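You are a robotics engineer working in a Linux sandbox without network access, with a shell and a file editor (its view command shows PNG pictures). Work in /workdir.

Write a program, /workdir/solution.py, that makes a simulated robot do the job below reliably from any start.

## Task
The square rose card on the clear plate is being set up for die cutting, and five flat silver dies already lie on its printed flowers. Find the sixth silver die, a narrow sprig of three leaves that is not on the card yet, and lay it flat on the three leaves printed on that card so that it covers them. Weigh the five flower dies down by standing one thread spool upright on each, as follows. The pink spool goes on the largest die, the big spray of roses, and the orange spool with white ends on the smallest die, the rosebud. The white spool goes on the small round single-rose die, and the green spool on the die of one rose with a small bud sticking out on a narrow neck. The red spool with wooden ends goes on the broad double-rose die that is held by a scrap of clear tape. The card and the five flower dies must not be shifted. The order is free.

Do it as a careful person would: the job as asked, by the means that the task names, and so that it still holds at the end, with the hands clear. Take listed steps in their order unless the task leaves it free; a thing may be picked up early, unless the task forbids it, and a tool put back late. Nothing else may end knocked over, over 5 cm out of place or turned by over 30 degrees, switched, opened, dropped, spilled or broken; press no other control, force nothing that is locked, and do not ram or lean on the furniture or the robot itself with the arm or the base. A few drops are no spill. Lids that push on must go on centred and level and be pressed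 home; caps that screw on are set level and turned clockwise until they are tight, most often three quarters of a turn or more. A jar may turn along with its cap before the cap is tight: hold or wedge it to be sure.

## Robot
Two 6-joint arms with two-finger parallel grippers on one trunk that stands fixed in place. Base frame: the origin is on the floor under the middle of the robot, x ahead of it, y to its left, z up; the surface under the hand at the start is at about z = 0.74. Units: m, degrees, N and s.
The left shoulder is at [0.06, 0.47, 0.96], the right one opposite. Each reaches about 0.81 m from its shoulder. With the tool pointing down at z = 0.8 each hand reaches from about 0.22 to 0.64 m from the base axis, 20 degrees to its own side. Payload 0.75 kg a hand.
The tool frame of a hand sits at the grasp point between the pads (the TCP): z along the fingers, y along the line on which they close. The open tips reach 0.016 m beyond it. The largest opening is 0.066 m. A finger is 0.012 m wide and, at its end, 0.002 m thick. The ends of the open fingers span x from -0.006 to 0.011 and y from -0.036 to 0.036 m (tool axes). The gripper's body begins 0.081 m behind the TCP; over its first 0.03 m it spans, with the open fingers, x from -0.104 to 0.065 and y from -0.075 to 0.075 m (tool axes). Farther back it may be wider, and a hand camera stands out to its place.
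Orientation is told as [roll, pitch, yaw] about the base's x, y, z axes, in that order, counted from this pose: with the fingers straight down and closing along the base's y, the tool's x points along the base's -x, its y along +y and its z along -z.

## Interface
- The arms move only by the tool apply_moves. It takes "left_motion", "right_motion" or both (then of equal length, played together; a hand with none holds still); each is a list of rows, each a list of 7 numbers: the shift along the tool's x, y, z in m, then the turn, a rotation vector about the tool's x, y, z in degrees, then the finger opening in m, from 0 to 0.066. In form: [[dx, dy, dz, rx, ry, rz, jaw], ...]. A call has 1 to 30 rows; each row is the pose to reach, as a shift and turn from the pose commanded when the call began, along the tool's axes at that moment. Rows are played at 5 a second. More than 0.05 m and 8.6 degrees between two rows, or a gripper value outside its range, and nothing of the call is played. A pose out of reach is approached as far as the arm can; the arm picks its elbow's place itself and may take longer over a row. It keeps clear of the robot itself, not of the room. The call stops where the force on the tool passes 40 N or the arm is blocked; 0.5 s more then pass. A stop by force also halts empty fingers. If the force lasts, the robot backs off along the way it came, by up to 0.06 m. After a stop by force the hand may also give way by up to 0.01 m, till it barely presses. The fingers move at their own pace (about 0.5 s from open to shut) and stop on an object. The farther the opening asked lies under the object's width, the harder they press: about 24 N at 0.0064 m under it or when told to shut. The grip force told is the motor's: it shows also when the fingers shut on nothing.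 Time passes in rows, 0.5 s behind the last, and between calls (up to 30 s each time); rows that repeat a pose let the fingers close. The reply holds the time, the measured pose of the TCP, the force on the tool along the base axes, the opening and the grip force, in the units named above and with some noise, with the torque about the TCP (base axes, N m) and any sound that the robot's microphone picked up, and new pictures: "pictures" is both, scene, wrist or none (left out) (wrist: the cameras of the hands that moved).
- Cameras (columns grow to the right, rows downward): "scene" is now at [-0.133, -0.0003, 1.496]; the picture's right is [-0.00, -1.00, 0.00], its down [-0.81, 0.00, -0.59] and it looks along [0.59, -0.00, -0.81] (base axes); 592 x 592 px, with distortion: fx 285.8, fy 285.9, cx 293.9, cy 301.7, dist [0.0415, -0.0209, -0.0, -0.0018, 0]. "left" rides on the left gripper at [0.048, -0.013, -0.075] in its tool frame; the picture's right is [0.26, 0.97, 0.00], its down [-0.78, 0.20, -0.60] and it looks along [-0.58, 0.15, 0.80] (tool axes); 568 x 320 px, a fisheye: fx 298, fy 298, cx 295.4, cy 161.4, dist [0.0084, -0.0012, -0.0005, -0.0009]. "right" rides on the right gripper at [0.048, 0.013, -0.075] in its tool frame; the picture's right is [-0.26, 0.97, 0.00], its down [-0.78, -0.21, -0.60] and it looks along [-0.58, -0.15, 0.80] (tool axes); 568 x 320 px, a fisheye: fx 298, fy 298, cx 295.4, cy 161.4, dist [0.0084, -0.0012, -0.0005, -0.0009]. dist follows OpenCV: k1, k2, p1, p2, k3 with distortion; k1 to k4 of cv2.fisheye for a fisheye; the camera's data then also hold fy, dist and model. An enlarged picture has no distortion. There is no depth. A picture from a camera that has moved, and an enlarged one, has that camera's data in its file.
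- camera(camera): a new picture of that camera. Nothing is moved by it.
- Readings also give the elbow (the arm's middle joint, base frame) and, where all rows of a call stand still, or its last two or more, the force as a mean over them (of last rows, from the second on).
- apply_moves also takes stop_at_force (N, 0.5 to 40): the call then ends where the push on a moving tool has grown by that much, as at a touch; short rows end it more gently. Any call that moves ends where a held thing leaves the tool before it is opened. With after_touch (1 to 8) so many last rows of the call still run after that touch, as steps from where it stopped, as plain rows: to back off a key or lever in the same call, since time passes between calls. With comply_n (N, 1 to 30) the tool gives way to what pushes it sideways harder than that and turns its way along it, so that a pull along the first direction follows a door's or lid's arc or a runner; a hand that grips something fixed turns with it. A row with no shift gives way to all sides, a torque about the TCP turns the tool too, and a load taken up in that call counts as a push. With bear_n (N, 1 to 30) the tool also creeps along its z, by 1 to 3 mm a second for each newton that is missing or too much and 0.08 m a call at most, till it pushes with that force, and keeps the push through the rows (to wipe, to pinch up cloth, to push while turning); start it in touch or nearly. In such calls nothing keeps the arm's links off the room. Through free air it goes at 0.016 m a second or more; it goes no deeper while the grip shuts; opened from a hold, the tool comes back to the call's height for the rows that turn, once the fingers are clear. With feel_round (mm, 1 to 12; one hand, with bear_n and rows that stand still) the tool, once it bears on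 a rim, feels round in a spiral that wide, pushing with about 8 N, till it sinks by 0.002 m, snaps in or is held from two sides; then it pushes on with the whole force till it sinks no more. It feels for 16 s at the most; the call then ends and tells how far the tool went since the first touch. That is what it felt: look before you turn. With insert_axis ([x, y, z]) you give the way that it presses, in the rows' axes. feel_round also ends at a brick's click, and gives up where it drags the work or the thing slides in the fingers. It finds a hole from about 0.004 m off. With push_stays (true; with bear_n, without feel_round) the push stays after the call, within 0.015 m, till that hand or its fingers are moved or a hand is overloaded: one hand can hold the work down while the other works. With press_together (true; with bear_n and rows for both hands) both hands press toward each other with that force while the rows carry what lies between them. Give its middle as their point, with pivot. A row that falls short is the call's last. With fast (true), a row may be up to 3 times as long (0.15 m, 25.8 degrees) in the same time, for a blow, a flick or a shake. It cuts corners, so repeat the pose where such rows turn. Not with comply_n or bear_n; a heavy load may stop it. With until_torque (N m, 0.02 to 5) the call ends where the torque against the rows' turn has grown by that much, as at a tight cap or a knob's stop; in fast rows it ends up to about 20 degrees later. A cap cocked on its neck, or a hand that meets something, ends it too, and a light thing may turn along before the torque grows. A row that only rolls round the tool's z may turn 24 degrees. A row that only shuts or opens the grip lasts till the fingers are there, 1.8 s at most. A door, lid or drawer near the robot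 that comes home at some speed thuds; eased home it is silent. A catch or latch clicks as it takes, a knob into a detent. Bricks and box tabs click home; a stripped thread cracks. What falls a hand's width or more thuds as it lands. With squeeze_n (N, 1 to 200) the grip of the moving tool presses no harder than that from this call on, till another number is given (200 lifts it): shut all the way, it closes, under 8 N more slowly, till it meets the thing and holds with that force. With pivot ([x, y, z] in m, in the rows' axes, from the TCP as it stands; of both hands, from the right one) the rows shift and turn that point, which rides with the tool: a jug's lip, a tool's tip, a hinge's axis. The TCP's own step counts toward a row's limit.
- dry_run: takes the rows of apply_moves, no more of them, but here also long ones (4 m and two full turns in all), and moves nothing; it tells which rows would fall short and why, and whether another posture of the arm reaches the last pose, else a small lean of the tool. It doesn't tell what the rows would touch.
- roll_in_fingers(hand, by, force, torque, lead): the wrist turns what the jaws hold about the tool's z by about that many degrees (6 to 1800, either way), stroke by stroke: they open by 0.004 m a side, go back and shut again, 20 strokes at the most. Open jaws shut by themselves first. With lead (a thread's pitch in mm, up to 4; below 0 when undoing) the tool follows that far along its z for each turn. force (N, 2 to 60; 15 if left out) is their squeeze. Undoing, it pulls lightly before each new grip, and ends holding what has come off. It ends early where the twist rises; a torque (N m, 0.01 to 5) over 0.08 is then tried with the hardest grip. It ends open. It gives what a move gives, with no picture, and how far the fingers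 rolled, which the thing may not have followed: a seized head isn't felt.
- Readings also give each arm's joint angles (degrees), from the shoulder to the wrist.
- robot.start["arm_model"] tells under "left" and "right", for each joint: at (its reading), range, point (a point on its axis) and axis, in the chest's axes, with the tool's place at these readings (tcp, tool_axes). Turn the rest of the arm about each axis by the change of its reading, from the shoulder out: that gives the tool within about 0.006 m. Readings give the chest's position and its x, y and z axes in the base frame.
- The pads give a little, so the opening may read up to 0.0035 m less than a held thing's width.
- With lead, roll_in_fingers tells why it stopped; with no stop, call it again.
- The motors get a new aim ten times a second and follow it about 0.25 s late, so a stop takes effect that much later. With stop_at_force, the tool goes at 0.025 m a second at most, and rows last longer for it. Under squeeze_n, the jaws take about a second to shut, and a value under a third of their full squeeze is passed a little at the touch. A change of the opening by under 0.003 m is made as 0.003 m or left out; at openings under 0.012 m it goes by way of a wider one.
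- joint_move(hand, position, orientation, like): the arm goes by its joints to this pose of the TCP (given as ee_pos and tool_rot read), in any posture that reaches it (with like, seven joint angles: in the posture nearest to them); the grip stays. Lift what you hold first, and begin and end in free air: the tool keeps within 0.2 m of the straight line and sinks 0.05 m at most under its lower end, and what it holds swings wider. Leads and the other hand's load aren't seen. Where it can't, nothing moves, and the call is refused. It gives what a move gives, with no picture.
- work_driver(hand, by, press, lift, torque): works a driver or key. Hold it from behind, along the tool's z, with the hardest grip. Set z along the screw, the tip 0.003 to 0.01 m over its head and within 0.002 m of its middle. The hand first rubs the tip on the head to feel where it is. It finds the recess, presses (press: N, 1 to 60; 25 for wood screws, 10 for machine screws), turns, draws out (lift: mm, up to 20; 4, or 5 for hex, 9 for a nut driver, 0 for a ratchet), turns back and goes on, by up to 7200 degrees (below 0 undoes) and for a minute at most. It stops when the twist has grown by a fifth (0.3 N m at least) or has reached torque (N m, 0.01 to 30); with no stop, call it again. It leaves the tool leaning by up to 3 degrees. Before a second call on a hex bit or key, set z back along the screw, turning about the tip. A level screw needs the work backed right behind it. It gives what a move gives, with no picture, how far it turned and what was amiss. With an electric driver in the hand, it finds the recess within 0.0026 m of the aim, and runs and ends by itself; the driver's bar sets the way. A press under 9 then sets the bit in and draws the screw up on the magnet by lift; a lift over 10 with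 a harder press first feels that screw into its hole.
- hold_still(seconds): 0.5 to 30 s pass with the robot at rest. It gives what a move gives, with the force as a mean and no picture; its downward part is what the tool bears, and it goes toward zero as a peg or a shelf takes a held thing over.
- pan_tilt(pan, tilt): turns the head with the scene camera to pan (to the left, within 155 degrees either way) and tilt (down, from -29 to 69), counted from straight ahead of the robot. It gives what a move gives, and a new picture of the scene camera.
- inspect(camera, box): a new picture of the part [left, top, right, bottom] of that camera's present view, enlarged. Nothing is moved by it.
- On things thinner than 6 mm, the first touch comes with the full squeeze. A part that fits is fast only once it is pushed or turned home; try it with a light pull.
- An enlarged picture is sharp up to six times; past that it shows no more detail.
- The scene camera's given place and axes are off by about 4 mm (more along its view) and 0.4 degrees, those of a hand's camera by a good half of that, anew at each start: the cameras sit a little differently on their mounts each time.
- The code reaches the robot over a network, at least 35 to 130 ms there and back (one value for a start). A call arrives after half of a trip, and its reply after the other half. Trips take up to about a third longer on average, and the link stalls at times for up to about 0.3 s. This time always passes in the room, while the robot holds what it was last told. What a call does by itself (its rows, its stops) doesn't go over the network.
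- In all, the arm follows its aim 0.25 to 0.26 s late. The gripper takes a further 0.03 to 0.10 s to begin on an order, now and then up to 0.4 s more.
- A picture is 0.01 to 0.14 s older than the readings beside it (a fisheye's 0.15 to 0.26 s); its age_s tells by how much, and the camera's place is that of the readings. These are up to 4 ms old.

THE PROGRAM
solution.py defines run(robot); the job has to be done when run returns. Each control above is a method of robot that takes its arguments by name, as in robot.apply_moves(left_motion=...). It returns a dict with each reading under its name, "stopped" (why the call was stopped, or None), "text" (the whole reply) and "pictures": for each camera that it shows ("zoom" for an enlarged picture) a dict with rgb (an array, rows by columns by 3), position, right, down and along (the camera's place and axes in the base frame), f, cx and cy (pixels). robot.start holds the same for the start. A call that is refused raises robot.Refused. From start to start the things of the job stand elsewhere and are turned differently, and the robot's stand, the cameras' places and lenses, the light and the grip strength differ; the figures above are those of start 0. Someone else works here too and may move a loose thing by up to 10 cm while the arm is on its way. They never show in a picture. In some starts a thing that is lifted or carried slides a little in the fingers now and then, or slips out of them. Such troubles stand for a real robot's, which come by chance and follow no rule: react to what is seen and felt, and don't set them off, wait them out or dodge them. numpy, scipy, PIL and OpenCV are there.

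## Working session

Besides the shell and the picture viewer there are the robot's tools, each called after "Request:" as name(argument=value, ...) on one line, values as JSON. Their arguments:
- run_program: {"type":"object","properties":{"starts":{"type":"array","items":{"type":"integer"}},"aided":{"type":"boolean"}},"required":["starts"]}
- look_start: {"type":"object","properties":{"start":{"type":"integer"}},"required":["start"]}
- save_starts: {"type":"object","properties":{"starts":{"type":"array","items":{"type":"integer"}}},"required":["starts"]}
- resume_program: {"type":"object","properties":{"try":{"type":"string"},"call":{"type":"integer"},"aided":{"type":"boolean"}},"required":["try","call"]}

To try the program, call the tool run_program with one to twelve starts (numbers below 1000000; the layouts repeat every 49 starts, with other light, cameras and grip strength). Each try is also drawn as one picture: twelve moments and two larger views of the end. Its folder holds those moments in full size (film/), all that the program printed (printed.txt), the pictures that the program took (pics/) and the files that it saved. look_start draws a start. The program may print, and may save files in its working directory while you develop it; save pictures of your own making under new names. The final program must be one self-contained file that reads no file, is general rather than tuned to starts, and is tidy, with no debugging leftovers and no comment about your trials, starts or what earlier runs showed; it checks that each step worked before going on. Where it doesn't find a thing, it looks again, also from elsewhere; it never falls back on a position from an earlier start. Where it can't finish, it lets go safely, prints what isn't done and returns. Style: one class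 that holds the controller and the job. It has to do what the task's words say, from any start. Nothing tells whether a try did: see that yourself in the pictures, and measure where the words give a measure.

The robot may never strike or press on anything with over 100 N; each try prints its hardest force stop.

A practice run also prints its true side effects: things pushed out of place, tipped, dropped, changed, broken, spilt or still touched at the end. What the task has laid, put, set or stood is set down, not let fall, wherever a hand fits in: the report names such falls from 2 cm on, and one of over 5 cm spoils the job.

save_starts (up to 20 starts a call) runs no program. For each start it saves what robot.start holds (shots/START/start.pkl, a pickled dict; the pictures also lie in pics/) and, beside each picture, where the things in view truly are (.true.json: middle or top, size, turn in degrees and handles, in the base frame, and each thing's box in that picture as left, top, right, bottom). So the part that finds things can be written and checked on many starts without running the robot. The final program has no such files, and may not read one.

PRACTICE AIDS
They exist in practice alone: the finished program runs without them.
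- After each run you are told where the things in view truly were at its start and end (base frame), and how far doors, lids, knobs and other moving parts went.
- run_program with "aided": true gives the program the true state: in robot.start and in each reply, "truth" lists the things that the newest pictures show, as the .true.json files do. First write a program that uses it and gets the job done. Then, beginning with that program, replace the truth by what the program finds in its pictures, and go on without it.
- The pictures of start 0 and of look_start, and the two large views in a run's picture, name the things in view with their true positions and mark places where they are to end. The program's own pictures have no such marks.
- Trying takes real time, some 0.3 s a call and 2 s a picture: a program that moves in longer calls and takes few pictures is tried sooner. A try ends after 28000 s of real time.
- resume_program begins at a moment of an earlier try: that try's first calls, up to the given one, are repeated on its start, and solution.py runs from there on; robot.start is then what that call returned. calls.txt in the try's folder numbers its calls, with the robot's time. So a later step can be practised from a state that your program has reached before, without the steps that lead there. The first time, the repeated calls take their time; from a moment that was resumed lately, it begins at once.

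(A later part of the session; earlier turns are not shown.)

```bash
cd /workdir && cat src/50_ctrl.py src/55_look.py
```

```text
class Trouble(Exception):
    """A step did not work."""


class DieSetter:
    """The arms' controller and the job."""

    def __init__(self, robot):
        self.robot = robot
        self.readings = robot.start
        self.arms = {hand: self.make_arm(hand) for hand in HANDS}
        self.scene = robot.start["pictures"]["scene"]
        self.scene_fix = np.eye(4)
        self.card = self.jar = None
        self.spools = {}
        self.leaf_laid = False

    # ------------------------------------------------------------ arm model

    def make_arm(self, hand):
        start = self.robot.start
        model = start["arm_model"][hand]
        chest = frame(start["chest position"], np.array(start["chest axes"]).T)
        axes = np.array(model["axis"])[JOINTS] @ chest[:3, :3].T
        tool = chest @ frame(model["tcp"], Rotation.from_matrix(np.array(model["tool_axes"]).T).as_matrix())
        points = apply(chest, np.array(model["point"])[JOINTS])
        # How the tool lies off its reading: joint zeros, wrist sag, tool twist, base twist, a local rest.
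        deviations = np.r_[0.012, 0.003, 0.01, 0.03, 0.028, 0.02, 0.033, [0.0025] * 3, [0.003] * 3,
                           0.008, 0.008, 0.003, [0.01] * 3, [0.0014] * 3, [0.003] * 3]
        return SimpleNamespace(
            zero=rad(model["at"])[JOINTS], limits=rad(model["range"])[JOINTS], points=points,
            axes=axes / norm(axes, axis=1, keepdims=True), tool=tool, shoulder=points[1],
            command=self.read_pose(hand), aim_known=False, opening=OPEN, calibrated=False, taken_at=None,
            mount=inv(self.read_pose(hand)) @ camera_pose(start["pictures"][hand]),
            error=np.zeros(25), cov=np.diag(deviations ** 2), local=np.diag(deviations[19:] ** 2),
            fixed_at=rad(model["at"])[JOINTS])

    def forward(self, hand, joints):
        """The tool's pose as it would be read at these joint angles, and its Jacobian."""
        arm, pose, axes, points = self.arms[hand], np.eye(4), [], []
        for axis, point, angle in zip(arm.axes, arm.points, joints - arm.zero):
            axes.append(pose[:3, :3] @ axis)
            points.append(apply(pose, point))
            rotation = turn(axis * angle)
            pose = pose @ frame(point - rotation @ point, rotation)
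        pose = pose @ arm.tool
        return pose, np.vstack([np.cross(axes, pose[:3, 3] - np.array(points)).T, np.transpose(axes)])

    def error_terms(self, hand, joints):
        """The read pose, its Jacobian, and the map from the error's parameters to the tool's true nudge."""
        pose, jacobian = self.forward(hand, joints)
        kept = np.exp(-0.5 * (norm(joints - self.arms[hand].fixed_at) / 0.3) ** 2)
        terms = np.c_[jacobian, -jacobian[:, 4] * jacobian[2, 4], np.kron(np.eye(2), pose[:3, :3]),
                      adjoint(frame([0.5, 0, TABLE_Z] - pose[:3, 3])), kept * np.eye(6)]
        return pose, jacobian, terms

    def solve(self, hand, goal, joints, true=True):
        """Joint angles near `joints` that truly give the goal (or read as it), or come nearest to it."""
        arm, weights = self.arms[hand], np.repeat([1, WRIST_TO_TCP], 3)
        for _ in range(30):
            pose, jacobian, terms = self.error_terms(hand, joints)
            miss = gap(goal, nudged(pose, terms @ arm.error * true)) * weights
            if norm(miss) < 2e-5:
                break
            jacobian = jacobian * weights[:, None]
            step = np.linalg.solve(jacobian.T @ jacobian + 1e-5 * np.eye(6), jacobian.T @ miss)
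            joints = np.clip(joints + step * min(1, 0.4 / np.abs(step).max()), *arm.limits.T)
            joints[2] = max(joints[2], rad(16))
        return joints

    def read_pose(self, hand):
        axes = Rotation.from_euler("xyz", self.readings[hand + "_tool_rot"], degrees=True).as_matrix()
        return frame(self.readings[hand + "_ee_pos"], axes @ FINGERS_DOWN)

    def joints(self, hand):
        return self.solve(hand, self.read_pose(hand), rad(self.readings[hand + "_joint angles"])[JOINTS], true=False)

    def tool(self, hand):
        """The best estimate of where the tool truly is."""
        return nudged(self.read_pose(hand), self.error_terms(hand, self.joints(hand))[2] @ self.arms[hand].error)

    def strain(self, hand, pose):
        """How awkward a pose is for the arm: up to about 1 is easy."""
        out = pose[:3, 3] - WRIST_TO_TCP * pose[:3, 2] - self.arms[hand].shoulder
        span, azimuth = norm(out), np.arctan2(out[1], out[0])
        if not 0.2 < span < WRIST_REACH:
            return IMPOSSIBLE
        droop = np.arccos((span ** 2 + FOREARM ** 2 - UPPER_ARM ** 2) / (2 * span * FOREARM)) - np.arcsin(out[2] / span)
        along, aside, up = pose[:3, 2] @ turn([0, 0, azimuth]) @ turn([0, droop, 0])
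        bend, roll, spin = np.arccos(along), np.arctan2(aside, -up), wrap(heading_of(pose) - azimuth)
        if not rad(24) < bend < rad(118) or abs(roll) > rad(75) or abs(spin) > rad(140):
            return IMPOSSIBLE
        return (roll / 0.7) ** 2 + (spin / 1.1) ** 2 + (span / WRIST_REACH) ** 60 + (rad(24) / bend) ** 4

    def outward(self, hand, point):
        out = np.asarray(point)[:2] - self.arms[hand].shoulder[:2]
        return np.arctan2(out[1], out[0])

    # ------------------------------------------------------------ moving

    def friction_band(self, hand, joints):
        """How far a joint's aim must lie from it to keep it moving backward (row 0) or forward (row 1)."""
        pose = self.forward(hand, joints)[0]
        lever = norm((pose[:3, 3] - WRIST_TO_TCP * pose[:3, 2] - self.arms[hand].shoulder)[:2]) - 0.38
        return rad([[-0.14, -2.1 - 3.6 * lever, -0.85, -0.13, -0.2, -0.17],
                    [0.15, 0.02 - 2.7 * lever, 0.02, 0.13, 0.18, 0.2]])

    def play(self, hand, aims, **options):
        """Send poses as rows, in as many calls as they need."""
        arm = self.arms[hand]
        poses, last = [], arm.command
        for aim in aims:
            step = gap(aim, last)
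            count = int(max(norm(step[:3]) / 0.045, norm(step[3:]) / rad(8))) + 1
            poses += [nudged(last, step * (k + 1) / count) for k in range(count)]
            last = aim
        for first in range(0, len(poses), 30):
            steps = [twist_of(inv(arm.command) @ pose) for pose in poses[first:first + 30]]
            rows = [[*map(float, step[:3]), *map(float, np.degrees(step[3:])), arm.opening] for step in steps]
            self.readings = self.robot.apply_moves(**{hand + "_motion": rows}, **options)
            arm.command = poses[first:first + 30][-1]
            if self.readings["stopped"]:
                arm.command, arm.aim_known = self.read_pose(hand), False
                raise Trouble(f"the {hand} arm was stopped: {self.readings['stopped']}")

    def move(self, hand, *goals, speed=0.12, rest=1):
        """Take the tool through true poses in straight lines, aiming past each joint's sag and friction."""
        arm = self.arms[hand]
        joints = began = self.joints(hand)
        lead = self.solve(hand, arm.command, joints, true=False) - joints
        here, path = self.tool(hand), []
        for goal in goals:
            step = gap(goal, here)
            if goal is not goals[-1] and norm(step) < 0.002:
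                continue
            count = int(max(norm(step[:3]), norm(step[3:]) * 0.2) / (speed * 0.2)) + 1
            shares = np.arange(1, count + 1) / count
            if goal is goals[-1] and count > 1:
                shares = 1 - np.linspace(1, 0, count + 3)[1:] ** 1.6
            for share in shares:
                joints = self.solve(hand, nudged(here, step * share), joints)
                path.append(joints)
            here = goal
        pose, _, terms = self.error_terms(hand, joints)
        if norm(gap(here, nudged(pose, terms @ arm.error))[:3]) > 0.003:
            raise Trouble(f"the {hand} arm cannot reach {np.round(here[:3, 3], 3)}")
        aims, last = [], began
        for joints in path:
            moving = np.abs(joints - last) > rad(0.03)
            side = (joints > last).astype(int)
            lead = np.where(moving, self.friction_band(hand, joints)[side, range(6)], lead)
            if not aims:
                aims.append(self.forward(hand, last + lead)[0])
            aims.append(self.forward(hand, joints + lead)[0])
            last = np.where(moving, joints, last)
        self.play(hand, aims + aims[-1:] * rest)

    def settle(self, hand, goal, across, upright, held=(0, 0, 0), tries=4):
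        """Trim the tool's point `held` onto its goal, easing each joint up to the edge of its friction."""
        arm = self.arms[hand]
        for _ in range(tries):
            joints, miss = self.joints(hand), gap(goal @ frame(held), self.tool(hand) @ frame(held))
            if norm(miss[:2]) < across and abs(miss[2]) < upright and norm(miss[3:]) < rad(1):
                return
            pose, jacobian = self.forward(hand, joints)
            weights = np.array([1, 1, across / upright, 0.05, 0.05, 0.05])
            jacobian = weights[:, None] * (adjoint(frame(-pose[:3, :3] @ held)) @ jacobian)
            lead = self.solve(hand, arm.command, joints, true=False) - joints
            back, forth = self.friction_band(hand, joints)
            step = np.linalg.lstsq(jacobian, weights * miss, rcond=None)[0]
            for _ in range(2):
                slack = np.where(step > 0, forth - lead, lead - back).clip(0)
                cost = np.diag((0.03 + 0.08 * slack / (forth - back)) ** 2)
                step = np.linalg.solve(jacobian.T @ jacobian + cost * 0.3, jacobian.T @ (weights * miss))
            margin = rad([0.07, 0.2, 0.3, 0.1, 0.2, 0.15])
            eased = np.where(step > 0, np.maximum(lead, forth - margin), np.minimum(lead, back + margin))
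            lead = np.where(np.abs(step) * norm(jacobian, axis=0) > 0.0002, eased, lead)
            self.play(hand, [self.forward(hand, joints + lead + share * step)[0] for share in (0.3, 1, 1)])

    def still_aim(self, hand):
        """The aim that leaves every joint in the middle of its friction, so that the tool keeps still."""
        joints = self.joints(hand)
        return self.forward(hand, joints + self.friction_band(hand, joints).mean(0))[0]

    def reset_aim(self, hand):
        """Rows count from the arm's aim, which is unknown at first and after a stop. A joint move sets it."""
        arm, aim = self.arms[hand], self.still_aim(hand)
        angles = Rotation.from_matrix(aim[:3, :3] @ FINGERS_DOWN).as_euler("xyz", degrees=True)
        self.readings = self.robot.joint_move(hand=hand, position=aim[:3, 3].tolist(), orientation=angles.tolist(),
                                              like=self.readings[hand + "_joint angles"])
        arm.command, arm.aim_known = aim, True

    def travel(self, hand, goal):
        """Take the hand to a pose by a way that leads over everything."""
        if not self.arms[hand].aim_known:
            self.move(hand, overhead(self.tool(hand)))
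            self.reset_aim(hand)
        self.move(hand, overhead(self.tool(hand)), overhead(goal), goal, speed=0.18)

    def park(self, hand):
        """Take the hand clear of the work and out of the scene camera's way."""
        pose = hand_pose([0.32, 0.78 * self.arms[hand].shoulder[1], 1.0], 0.5 * self.outward(hand, [0.32, 0]), 0)
        if norm(gap(pose, self.tool(hand))) > 0.1:
            self.travel(hand, pose)

    def grip(self, hand, opening, rows=4, **options):
        """Open or shut the fingers with the tool held still."""
        self.arms[hand].opening = float(opening)
        self.play(hand, [self.still_aim(hand)] * rows, **options)

    def opening(self, hand):
        return self.readings[hand + "_opening"]

    # ------------------------------------------------------------ seeing

    def zoom(self, camera, point, size, pose):
        """An enlarged picture, `size` pixels wide, round a world point; `pose` is the camera's."""
        picture = self.robot.start["pictures"][camera]
        height, width = picture["rgb"].shape[:2]
        size = int(min(size, height))
        corner = np.clip(pixels(picture, apply(inv(pose), point)) - size / 2, 0, [width - size, height - size])
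        left, top = map(int, corner)
        return self.robot.inspect(camera=camera, box=[left, top, left + size, top + size])["pictures"]["zoom"]

    def scene_view(self, point, width):
        """An enlarged picture of the scene camera that spans about `width` round a point."""
        camera = self.scene_fix @ camera_pose(self.scene)
        picture = self.zoom("scene", point, self.scene["f"] * width / apply(inv(camera), point)[2], camera)
        return make_view(picture, self.scene_fix @ camera_pose(picture))

    def hand_view(self, hand, point=None, size=200, fingers=False):
        """A new picture of the hand's camera, enlarged round a point if one is given."""
        tool = self.tool(hand)
        camera = tool @ self.arms[hand].mount
        whole = point is None
        view = make_view(self.robot.camera(camera=hand)["pictures"][hand] if whole
                         else self.zoom(hand, point, size, camera), camera)
        for side in () if fingers else (-1, 1):
            outer, near, far, back = finger_corners(self.opening(hand), side)
            wedge = [near, far, near + 3 * (outer - near), far + 1.9 * (back - far), [0.0, side * 0.07, -0.04]]
            hide(view, apply(tool, wedge), 3 if whole else 6)
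        return view

    def find_mount(self, hand):
        """Measure where the camera sits from how it sees its own fingers."""
        arm, total, shift = self.arms[hand], np.zeros((6, 6)), np.zeros(6)
        cov = spread(0.004, 0.004)
        for opening in (0.03, OPEN):
            self.grip(hand, opening)
            view = self.hand_view(hand, fingers=True)
            found = fit(view, self.tool(hand), finger_model(self.opening(hand)), cov)
            if found.share > 0.6:
                total += found.info + inv(cov)
                shift += (found.info + inv(cov)) @ found.twist
        if not total.any():
            raise Trouble(f"the {hand} camera does not see its fingers")
        arm.mount = inv(twist(np.linalg.solve(total, shift))) @ arm.mount

    def fix_on_card(self, hand, view, model=CARD_MODEL):
        """Correct the arm's error model, and the view's camera pose, by the card in the view."""
        arm, joints = self.arms[hand], self.joints(hand)
        kept = np.exp(-0.5 * (norm(joints - arm.fixed_at) / 0.3) ** 2)
        fade = np.r_[np.ones(19), np.full(6, kept)]
        arm.error, arm.cov, arm.fixed_at = arm.error * fade, arm.cov * np.outer(fade, fade), joints
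        arm.cov[19:, 19:] += (1 - kept ** 2) * arm.local + spread(0.0002, 0.001)
        terms = adjoint(inv(self.card) @ frame(self.tool(hand)[:3, 3])) @ self.error_terms(hand, joints)[2]
        cov = 3 * terms @ arm.cov @ terms.T
        found = fit(view, self.card, model, cov)
        if found.share < 0.5 or found.count < 80:
            return False
        arm.cov = inv(inv(arm.cov) + terms.T @ found.info @ terms)
        arm.error = arm.error - arm.cov @ terms.T @ (found.info + inv(cov)) @ found.twist
        view.camera = self.tool(hand) @ arm.mount
        return True


    def calibrate(self, hand):
        """Learn, once, where the hand's camera sits and how the arm lies off its readings."""
        arm = self.arms[hand]
        if arm.calibrated:
            return
        fixes = 0
        for aside, lean, distance in ((0, 20, 0.15), (25, 30, 0.12), (-20, 10, 0.17), (0, 35, 0.2)):
            heading = self.outward(hand, self.card[:3, 3]) + rad(aside) * np.sign(arm.shoulder[1])
            poses = [backed(hand_pose(self.card[:3, 3], heading, rad(lean + more)), distance) for more in range(0, 30, 4)]
            self.travel(hand, next((pose for pose in poses if self.strain(hand, pose) < IMPOSSIBLE), poses[-1]))
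            if not arm.calibrated:
                self.find_mount(hand)
                arm.calibrated = True
            fixes += self.fix_on_card(hand, self.card_view(hand))
            if fixes == 2:
                return
        arm.calibrated = False
        raise Trouble(f"the {hand} camera does not see the card")

    def find_card(self):
        """Find the card, and correct the scene camera so that the card lies level at its known height."""
        for hand in HANDS:
            self.park(hand)
        for y in (0, -0.3, 0.3):
            middle = np.array([0.48, y, CARD_Z])
            _, guess = match(self.scene_view(middle, 0.6), middle, 0.2, CARD_MODEL, rad(np.arange(0, 360, 3)), 0.0025)[0]
            view = self.scene_view(guess[:3, 3], 0.32)
            found = max((fit(view, guess @ flat([0, 0, 0], quarter * np.pi / 2), CARD_MODEL,
                             spread([0.004, 0.004, 0.006], [0.007, 0.007, 0.03])) for quarter in range(4)),
                        key=lambda found: found.count)
            if found.share > 0.55:
                self.card = flat([*found.pose[:2, 3], CARD_Z], yaw_of(found.pose))
                self.scene_fix = self.card @ inv(found.pose)
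                return
        raise Trouble("the card is not to be seen")

    def floor(self, point):
        """The height on which a spool would stand at this place."""
        on_card = np.abs(apply(inv(self.card), [*point[:2], CARD_Z])[:2]).max() < CARD_HALF + 0.01
        return CARD_Z + DIE_THICK if on_card else TABLE_Z

    def spools_in(self, view, middle, reach):
        """The foot and the tints of each upright spool that the view shows."""
        found = []
        for score, top in match(view, [*middle[:2], TABLE_Z + 0.044], reach, SPOOL_TOP_MODEL, count=7):
            if score > 0.45:
                eye, height = view.camera[:3, 3], self.floor(top[:3, 3])
                foot = eye + (top[:3, 3] - eye) * (height + 0.042 - eye[2]) / (top[2, 3] - eye[2]) - [0, 0, 0.042]
                spool = fit(view, flat(foot), spool_model, spread([0.002, 0.002, 0.0007], 0.004))
                if spool.share > 0.5:
                    found.append((np.array([*spool.pose[:2, 3], height]), spool_tints(view, spool.pose)))
        return found

    def survey(self):
        """Find the spools and tell them apart; look farther out, then with the hands, for any that is missing."""
        found = []
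        for look in self.looks(TABLE_Z):
            for foot, tints in self.spools_in(*look):
                if not np.isnan(tints).any() and all(norm(foot - other) > 0.02 for other, _ in found):
                    found.append((foot, tints))
            unlike = np.array([[norm(tints - usual) for _, tints in found] for _, usual in SPOOLS.values()])
            self.spools = {list(SPOOLS)[row]: found[column][0]
                           for row, column in zip(*linear_sum_assignment(unlike ** 2)) if unlike[row, column] < 0.5}
            if len(self.spools) == len(SPOOLS):
                break

    def looks(self, height):
        """Views of the table as (view, middle, reach), the likeliest first."""
        for hand in HANDS:
            self.park(hand)
        for x, y in ((0.42, -0.17), (0.42, 0.19), (0.7, 0), (0.42, -0.55), (0.42, 0.55)):
            middle = np.array([x, y, height])
            yield self.scene_view(middle, 0.52), middle, 0.24
        for hand in HANDS:
            self.calibrate(hand)
            for x, y in ((0.32, 0.1), (0.45, 0.25)):
                middle = np.array([x, y * np.sign(self.arms[hand].shoulder[1]), height])
                self.travel(hand, backed(hand_pose(middle, self.outward(hand, middle), rad(15)), 0.17))
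                yield self.hand_view(hand), middle, 0.15
            self.park(hand)

    def obstacles(self, but=None):
        posts = [(*foot[:2], SPOOL_RADIUS, foot[2] + SPOOL_HEIGHT) for name, foot in self.spools.items() if name != but]
        return posts if self.jar is None else posts + [(*self.jar[:2], JAR_RADIUS, LID_Z)]

    def card_view(self, hand, *hidden):
        """A whole picture of the hand's camera with the spools and other given things left out."""
        view = self.hand_view(hand)
        for points in [spool_points(flat(foot)) for foot in self.spools.values()] + list(hidden):
            hide(view, points)
        return view
```

```bash
cd /workdir && cat src/60_job.py
```

```text
    # ------------------------------------------------------------ holding

    def shut_on(self, hand, pose, force):
        """Grip the thing that lies at `pose`; gives that pose in the tool frame."""
        self.arms[hand].taken_at = self.tool(hand)
        self.grip(hand, 0, rows=6, squeeze_n=force)
        return inv(self.tool(hand)) @ pose

    def see_held(self, hand, held, model, middle=(0, 0, 0)):
        """Where the thing in the fingers now lies in the tool frame; it may have slid."""
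        if self.opening(hand) < 0.006:
            raise Trouble(f"the {hand} hand does not hold its load")
        tool = self.tool(hand)
        view = self.hand_view(hand, apply(tool @ held, middle), 230)
        stayed, slid = (fit(view, tool @ held, model, cov) for cov in (spread(0.0013, 0.03), spread(0.004, 0.12)))
        found = slid if slid.count > 1.1 * stayed.count + 3 else stayed
        if found.share < 0.45:
            raise Trouble(f"the {hand} camera does not see the load")
        return inv(tool) @ found.pose

    def carry(self, hand, goal, load, obstacles):
        """Carry a load (its points in the tool frame) to a pose, low round the obstacles if there is a way."""
        start, points = self.tool(hand), np.vstack([hand_points(self.opening(hand)), load])
        wanted = min(0.012, clearance([start, goal], points, obstacles) - 0.001)
        step, middle = gap(goal, start), (start[:2, 3] + goal[:2, 3]) / 2
        ticks = np.arange(-0.18, 0.181, 0.02)
        ways = [([goal], 0)]
        for via in np.dstack(np.meshgrid(ticks, ticks)).reshape(-1, 2) + middle:
            before, after = norm(via - start[:2, 3]), norm(via - goal[:2, 3])
            pose = frame([*via, max(start[2, 3], goal[2, 3])], nudged(start, step * before / (before + after))[:3, :3])
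            ways.append(([pose, goal], before + after))
        ways += [([raised(start, rise), raised(goal, rise), goal], 1 + rise) for rise in (0.045, 0.1)]
        for way, _ in sorted(ways, key=lambda entry: entry[1]):
            poses = [pose for a, b in zip([start] + way, way) for pose in between(a, b, 0.01)]
            if (clearance(poses, points, obstacles) >= wanted
                    and max(self.strain(hand, pose) for pose in poses[::3]) < IMPOSSIBLE):
                return self.move(hand, *way, speed=0.1)
        raise Trouble("there is no free way to carry the load")

    def lower(self, hand, pose, held, across, upright):
        """Bring the tool's point `held` over its place in `pose`, then straight down."""
        self.settle(hand, raised(pose, 0.004), across, 0.003, held)
        self.move(hand, pose, speed=0.01)
        self.settle(hand, pose, 1.3 * across, upright, held)

    def release(self, hand, opening):
        self.arms[hand].taken_at = None
        self.grip(hand, opening)

    def put_back(self, hand):
        """Set down what the hand still holds where it was taken."""
        place = self.arms[hand].taken_at
        if place is not None:
            self.grip(hand, 0)
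            if self.opening(hand) > 0.006:
                self.travel(hand, raised(place, 0.015))
                self.move(hand, raised(place, 0.002), speed=0.02)
                self.release(hand, self.opening(hand) + 0.014)
            self.arms[hand].taken_at = None

    # ------------------------------------------------------------ the leaf die

    def find_leaf(self):
        for view, middle, reach in self.looks(LID_Z):
            score, leaf = match(view, middle, reach, LEAF_MODEL, rad(np.arange(0, 360, 5)), 0.0012)[0]
            if score > 0.35 and self.floor(leaf[:3, 3]) == TABLE_Z:
                self.jar = leaf[:3, 3]
                return leaf
        raise Trouble("the leaf die is not to be seen")

    def see_leaf(self, hand, leaf, shift=0.002, spin=0.03):
        view = self.hand_view(hand, leaf[:3, 3])
        found = fit(view, leaf, LEAF_MODEL, spread([shift, shift, 0.6 * shift], [0.004, 0.004, spin]))
        if found.share < 0.45 or found.count < 35:
            raise Trouble("the leaf die is not where it was seen")
        return level(found.pose), view

    def see_overhang(self, hand, leaf, shift, spin):
        """The leaf die's pose from above, and the lid's middle in the die's frame."""
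        self.arms[hand].opening = OPEN
        self.travel(hand, backed(self.easiest(hand, leaf @ frame([-0.02, 0, 0]), (10, 20, 0, 30)), 0.055))
        leaf, view = self.see_leaf(hand, leaf, shift, spin)
        _, lid = match(view, leaf[:3, 3], 0.02, LID_MODEL)[0]
        lid = fit(view, lid, LID_MODEL, spread([0.002, 0.002, 0.0002], 0.002))
        if lid.share < 0.4:
            raise Trouble("the lid under the leaf die is not to be seen")
        self.jar = lid.pose[:3, 3]
        return leaf, apply(inv(leaf), self.jar)

    def easiest(self, hand, spot, leans):
        """An easy pose with the fingertips at `spot` and heading along its x; early leans (degrees) are preferred."""
        poses = [hand_pose(spot[:3, 3], yaw_of(spot), rad(lean), FINGERTIP) for lean in leans]
        costs = [max(self.strain(hand, pose), self.strain(hand, overhead(pose))) for pose in poses]
        if min(costs) >= IMPOSSIBLE:
            raise Trouble(f"the {hand} arm cannot reach {np.round(spot[:3, 3], 3)}")
        return poses[np.argmin(costs + 0.12 * np.arange(len(costs)))]

    def push_leaf(self, hand, leaf, lid):
        """Slide the die back over the lid's edge, by its far tip, till that tip is nearly flush with the lid."""
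        pusher = inv(leaf) @ self.easiest(hand, leaf @ frame(LEAF_TIP + [0.006, 0, -0.0025]), (8, 15, 0, 22, 30))
        self.move(hand, raised(leaf @ pusher, 0.02))
        self.grip(hand, 0.002, rows=5)
        leaf, _ = self.see_leaf(hand, leaf)
        self.move(hand, leaf @ pusher, speed=0.03)
        leaf, _ = self.see_leaf(hand, leaf, 0.001)
        self.settle(hand, leaf @ pusher, 0.001, 0.001)
        slide = LEAF_TIP[0] - lid[0] - LID_RADIUS - 0.001
        self.move(hand, leaf @ frame([-0.0045 - slide, 0, 0]) @ pusher, speed=0.012)
        self.move(hand, leaf @ frame([-slide, 0, 0.004]) @ pusher, raised(leaf @ pusher, 0.03), speed=0.04)
        return leaf @ frame([-slide, 0, 0])

    def take_leaf(self, hand, leaf, pincher):
        """Make the die overhang, pinch it and lift it; gives its pose in the tool frame."""
        leaf, lid = self.see_overhang(hand, leaf, 0.005, 0.06)
        for _ in range(3):
            if lid[0] < 0.008:
                leaf, lid = self.see_overhang(hand, self.push_leaf(hand, leaf, lid), 0.003, 0.1)
        if lid[0] < 0.006:
            raise Trouble("the leaf die does not overhang the lid enough")
        self.arms[hand].opening = 0.024
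        for height in (0.02, 0.005):
            self.move(hand, raised(leaf @ pincher, height), speed=0.06)
            leaf, _ = self.see_leaf(hand, leaf, 0.0012)
        self.lower(hand, leaf @ pincher, FINGERTIP, 0.001, 0.001)
        held = self.shut_on(hand, leaf, 12)
        self.move(hand, leaf @ frame([-0.004, 0, 0.012]) @ pincher, speed=0.03)
        return self.see_held(hand, held, LEAF_MODEL)

    def leaf_pose(self, held, height):
        """The tool's pose with the die level over the print, and die and fingertips `height` above the card."""
        pose = self.card @ LEAF_ON_CARD @ inv(held)
        return raised(pose, max(CARD_Z - apply(pose, FINGERTIP)[2], 0) + height)

    def lay_leaf(self):
        leaf, goal = self.find_leaf(), self.card @ LEAF_ON_CARD
        hand = min(HANDS, key=lambda hand: norm(leaf[:3, 3] - self.arms[hand].shoulder))
        self.calibrate(hand)
        held = self.take_leaf(hand, leaf, inv(goal) @ self.easiest(hand, goal @ LEAF_PINCH, range(22, 40, 2)))
        self.move(hand, self.leaf_pose(held, LID_Z - CARD_Z + 0.01), speed=0.1)
        for height in (0.03, 0.008):
            self.move(hand, self.leaf_pose(held, height), speed=0.08)
            held = self.see_held(hand, held, LEAF_MODEL)
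            self.fix_on_card(hand, self.card_view(hand, leaf_points(self.tool(hand) @ held)))
        self.move(hand, self.leaf_pose(held, 0.003), speed=0.01)
        for _ in range(4):
            self.settle(hand, self.leaf_pose(held, 0.003), 0.0008, 0.0015, held[:3, 3])
            held = self.see_held(hand, held, LEAF_MODEL)
            if leaf_miss(self.tool(hand) @ held, goal) < 0.0015:
                break
        self.release(hand, self.opening(hand) + 0.006)
        self.move(hand, raised(self.tool(hand), 0.02), speed=0.04)
        self.arms[hand].opening = OPEN
        self.move(hand, backed(self.tool(hand), 0.04))
        self.fix_on_card(hand, self.card_view(hand))
        found = fit(self.hand_view(hand, goal[:3, 3]), goal, LEAF_MODEL, spread([0.003, 0.003, 0.0003], [0.003, 0.003, 0.06]))
        self.leaf_laid = found.share > 0.45 and leaf_miss(found.pose, goal) < 0.005

    # ------------------------------------------------------------ the spools

    def goal_of(self, name):
        return apply(self.card, [*centroid(FLOWER_DIES[SPOOLS[name][0]]), DIE_THICK])

    def stands(self, name):
        return name in self.spools and norm(self.spools[name] - self.goal_of(name)) < 0.005

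    def best_heading(self, hand, foot, held, opening, obstacles):
        """The cost and heading of the best way to have the fingers round a spool that stands at `foot`."""
        points, choices = hand_points(opening), [(IMPOSSIBLE, 0)]
        for heading in self.outward(hand, foot) + rad(np.arange(-120, 121, 10)):
            pose = flat(foot, heading) @ inv(held)
            cost = max(self.strain(hand, pose), self.strain(hand, overhead(pose)))
            if cost < min(choices)[0]:
                room = clearance(between(overhead(pose), pose, 0.02), points, obstacles)
                choices.append((cost + (IMPOSSIBLE if room < 0.002 else (0.012 / room) ** 2), heading))
        return min(choices)

    def plan(self, foot, goal, obstacles):
        """The easiest way for one hand to take a spool from `foot` to `goal`."""
        plans = []
        for hand in HANDS:
            for lean in rad(np.arange(6, 39, 4)):
                held = spool_hold(lean)
                take, heading = self.best_heading(hand, foot, held, ROUND_SPOOL, obstacles)
                leave, _ = self.best_heading(hand, goal, held, OFF_SPOOL, obstacles)
                cost = take + leave + ((lean - rad(16)) / rad(12)) ** 2
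                plans.append(SimpleNamespace(cost=cost, hand=hand, held=held, heading=heading, goal=goal))
        return min(plans, key=lambda plan: plan.cost)

    def route(self, name):
        """A plan straight to the spool's die or, where that is awkward, to a free place on the way."""
        foot, goal, obstacles = self.spools[name], self.goal_of(name), self.obstacles(name)
        best = self.plan(foot, goal, obstacles)
        least = best.cost
        for y in np.arange(-0.16, 0.161, 0.02) if least > RELAY_COST + 3 else ():
            stop = np.array([*apply(self.card, [RELAY_X, y, 0])[:2], TABLE_Z])
            if all(norm(stop[:2] - post[:2]) > 0.045 for post in obstacles):
                first = self.plan(foot, stop, obstacles)
                cost = first.cost + self.plan(stop, goal, obstacles).cost + RELAY_COST
                if cost < least:
                    best, least = first, cost
        if least >= IMPOSSIBLE:
            raise Trouble(f"no hand can take the {name} spool to its die")
        return best

    def see_spool(self, hand, name, shift):
        found = fit(self.hand_view(hand), flat(self.spools[name]), spool_model, spread(shift, 0.012))
        if found.share < 0.5 or found.count < 45:
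            raise Trouble(f"the {name} spool is not where it was seen")
        self.spools[name] = found.pose[:3, 3]

    def take_spool(self, name, plan):
        """Grip the spool and lift it a little; gives its pose in the tool frame."""
        hand = plan.hand

        def grasp():
            return flat(self.spools[name], plan.heading) @ inv(plan.held)

        self.arms[hand].opening = OPEN
        self.travel(hand, backed(grasp(), 0.085))
        self.see_spool(hand, name, 0.005)
        self.arms[hand].opening = ROUND_SPOOL
        self.move(hand, backed(grasp(), 0.038), speed=0.08)
        self.see_spool(hand, name, 0.002)
        self.move(hand, grasp(), speed=0.06)
        self.see_spool(hand, name, 0.002)
        self.settle(hand, grasp(), 0.0015, 0.0025, SPOOL_HOLD)
        foot = self.spools.pop(name)
        held = self.shut_on(hand, flat(foot, plan.heading), 20)
        self.move(hand, raised(self.tool(hand), CARD_Z + 0.014 - self.floor(foot)), speed=0.05)
        return self.see_held(hand, held, spool_model, SPOOL_MIDDLE)

    def spool_pose(self, hand, foot, held, height):
        """The tool's best pose with the held spool upright, `height` above `foot`."""
        cost, heading = self.best_heading(hand, foot, held, OFF_SPOOL, self.obstacles())
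        if cost >= IMPOSSIBLE:
            raise Trouble(f"the {hand} hand cannot stand the spool upright as it lies in the fingers")
        return raised(flat(foot, heading), height) @ inv(held)

    def stand_spool(self, name):
        if name not in self.spools:
            raise Trouble(f"the {name} spool is not to be seen")
        plan = self.route(name)
        hand, goal = plan.hand, plan.goal
        self.calibrate(hand)
        held = self.take_spool(name, plan)
        pose = self.spool_pose(hand, goal, held, CARD_Z + 0.015 - goal[2])
        self.carry(hand, pose, spool_points(held), self.obstacles())
        upright = flat(goal + [0, 0, 0.0025], yaw_of(pose @ held))
        held = self.see_held(hand, held, spool_model, SPOOL_MIDDLE)
        self.fix_on_card(hand, self.card_view(hand, spool_points(self.tool(hand) @ held)))
        self.move(hand, raised(upright, 0.004) @ inv(held), speed=0.03)
        held = self.see_held(hand, held, spool_model, SPOOL_MIDDLE)
        self.lower(hand, upright @ inv(held), held[:3, 3], 0.0013, 0.002)
        self.release(hand, OFF_SPOOL)
        self.spools[name] = goal
        self.move(hand, backed(self.tool(hand), 0.05), speed=0.06)
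        self.see_spool(hand, name, 0.002)

    # ------------------------------------------------------------ the job

    def attempt(self, step, *arguments):
        try:
            step(*arguments)
        except (Trouble, self.robot.Refused) as trouble:
            print(trouble)
            return False
        return True

    def undone(self):
        return [LEAF] * (not self.leaf_laid) + [name for name in SPOOLS if not self.stands(name)]

    def run(self):
        tries = dict.fromkeys([LEAF, *SPOOLS], TRIES)
        ready = any(self.attempt(self.find_card) for _ in range(3))
        while ready:
            self.attempt(self.survey)
            name = next((name for name in self.undone() if tries[name]), None)
            if name is None:
                break
            tries[name] -= 1
            if not (self.attempt(self.lay_leaf) if name == LEAF else self.attempt(self.stand_spool, name)):
                for hand in HANDS:
                    self.attempt(self.put_back, hand)
        for name in self.undone():
            print("Not done:", "the leaf die is not on its print" if name == LEAF
                  else f"the {name} spool does not stand on the {SPOOLS[name][0]} die")


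def run(robot):
    DieSetter(robot).run()
```

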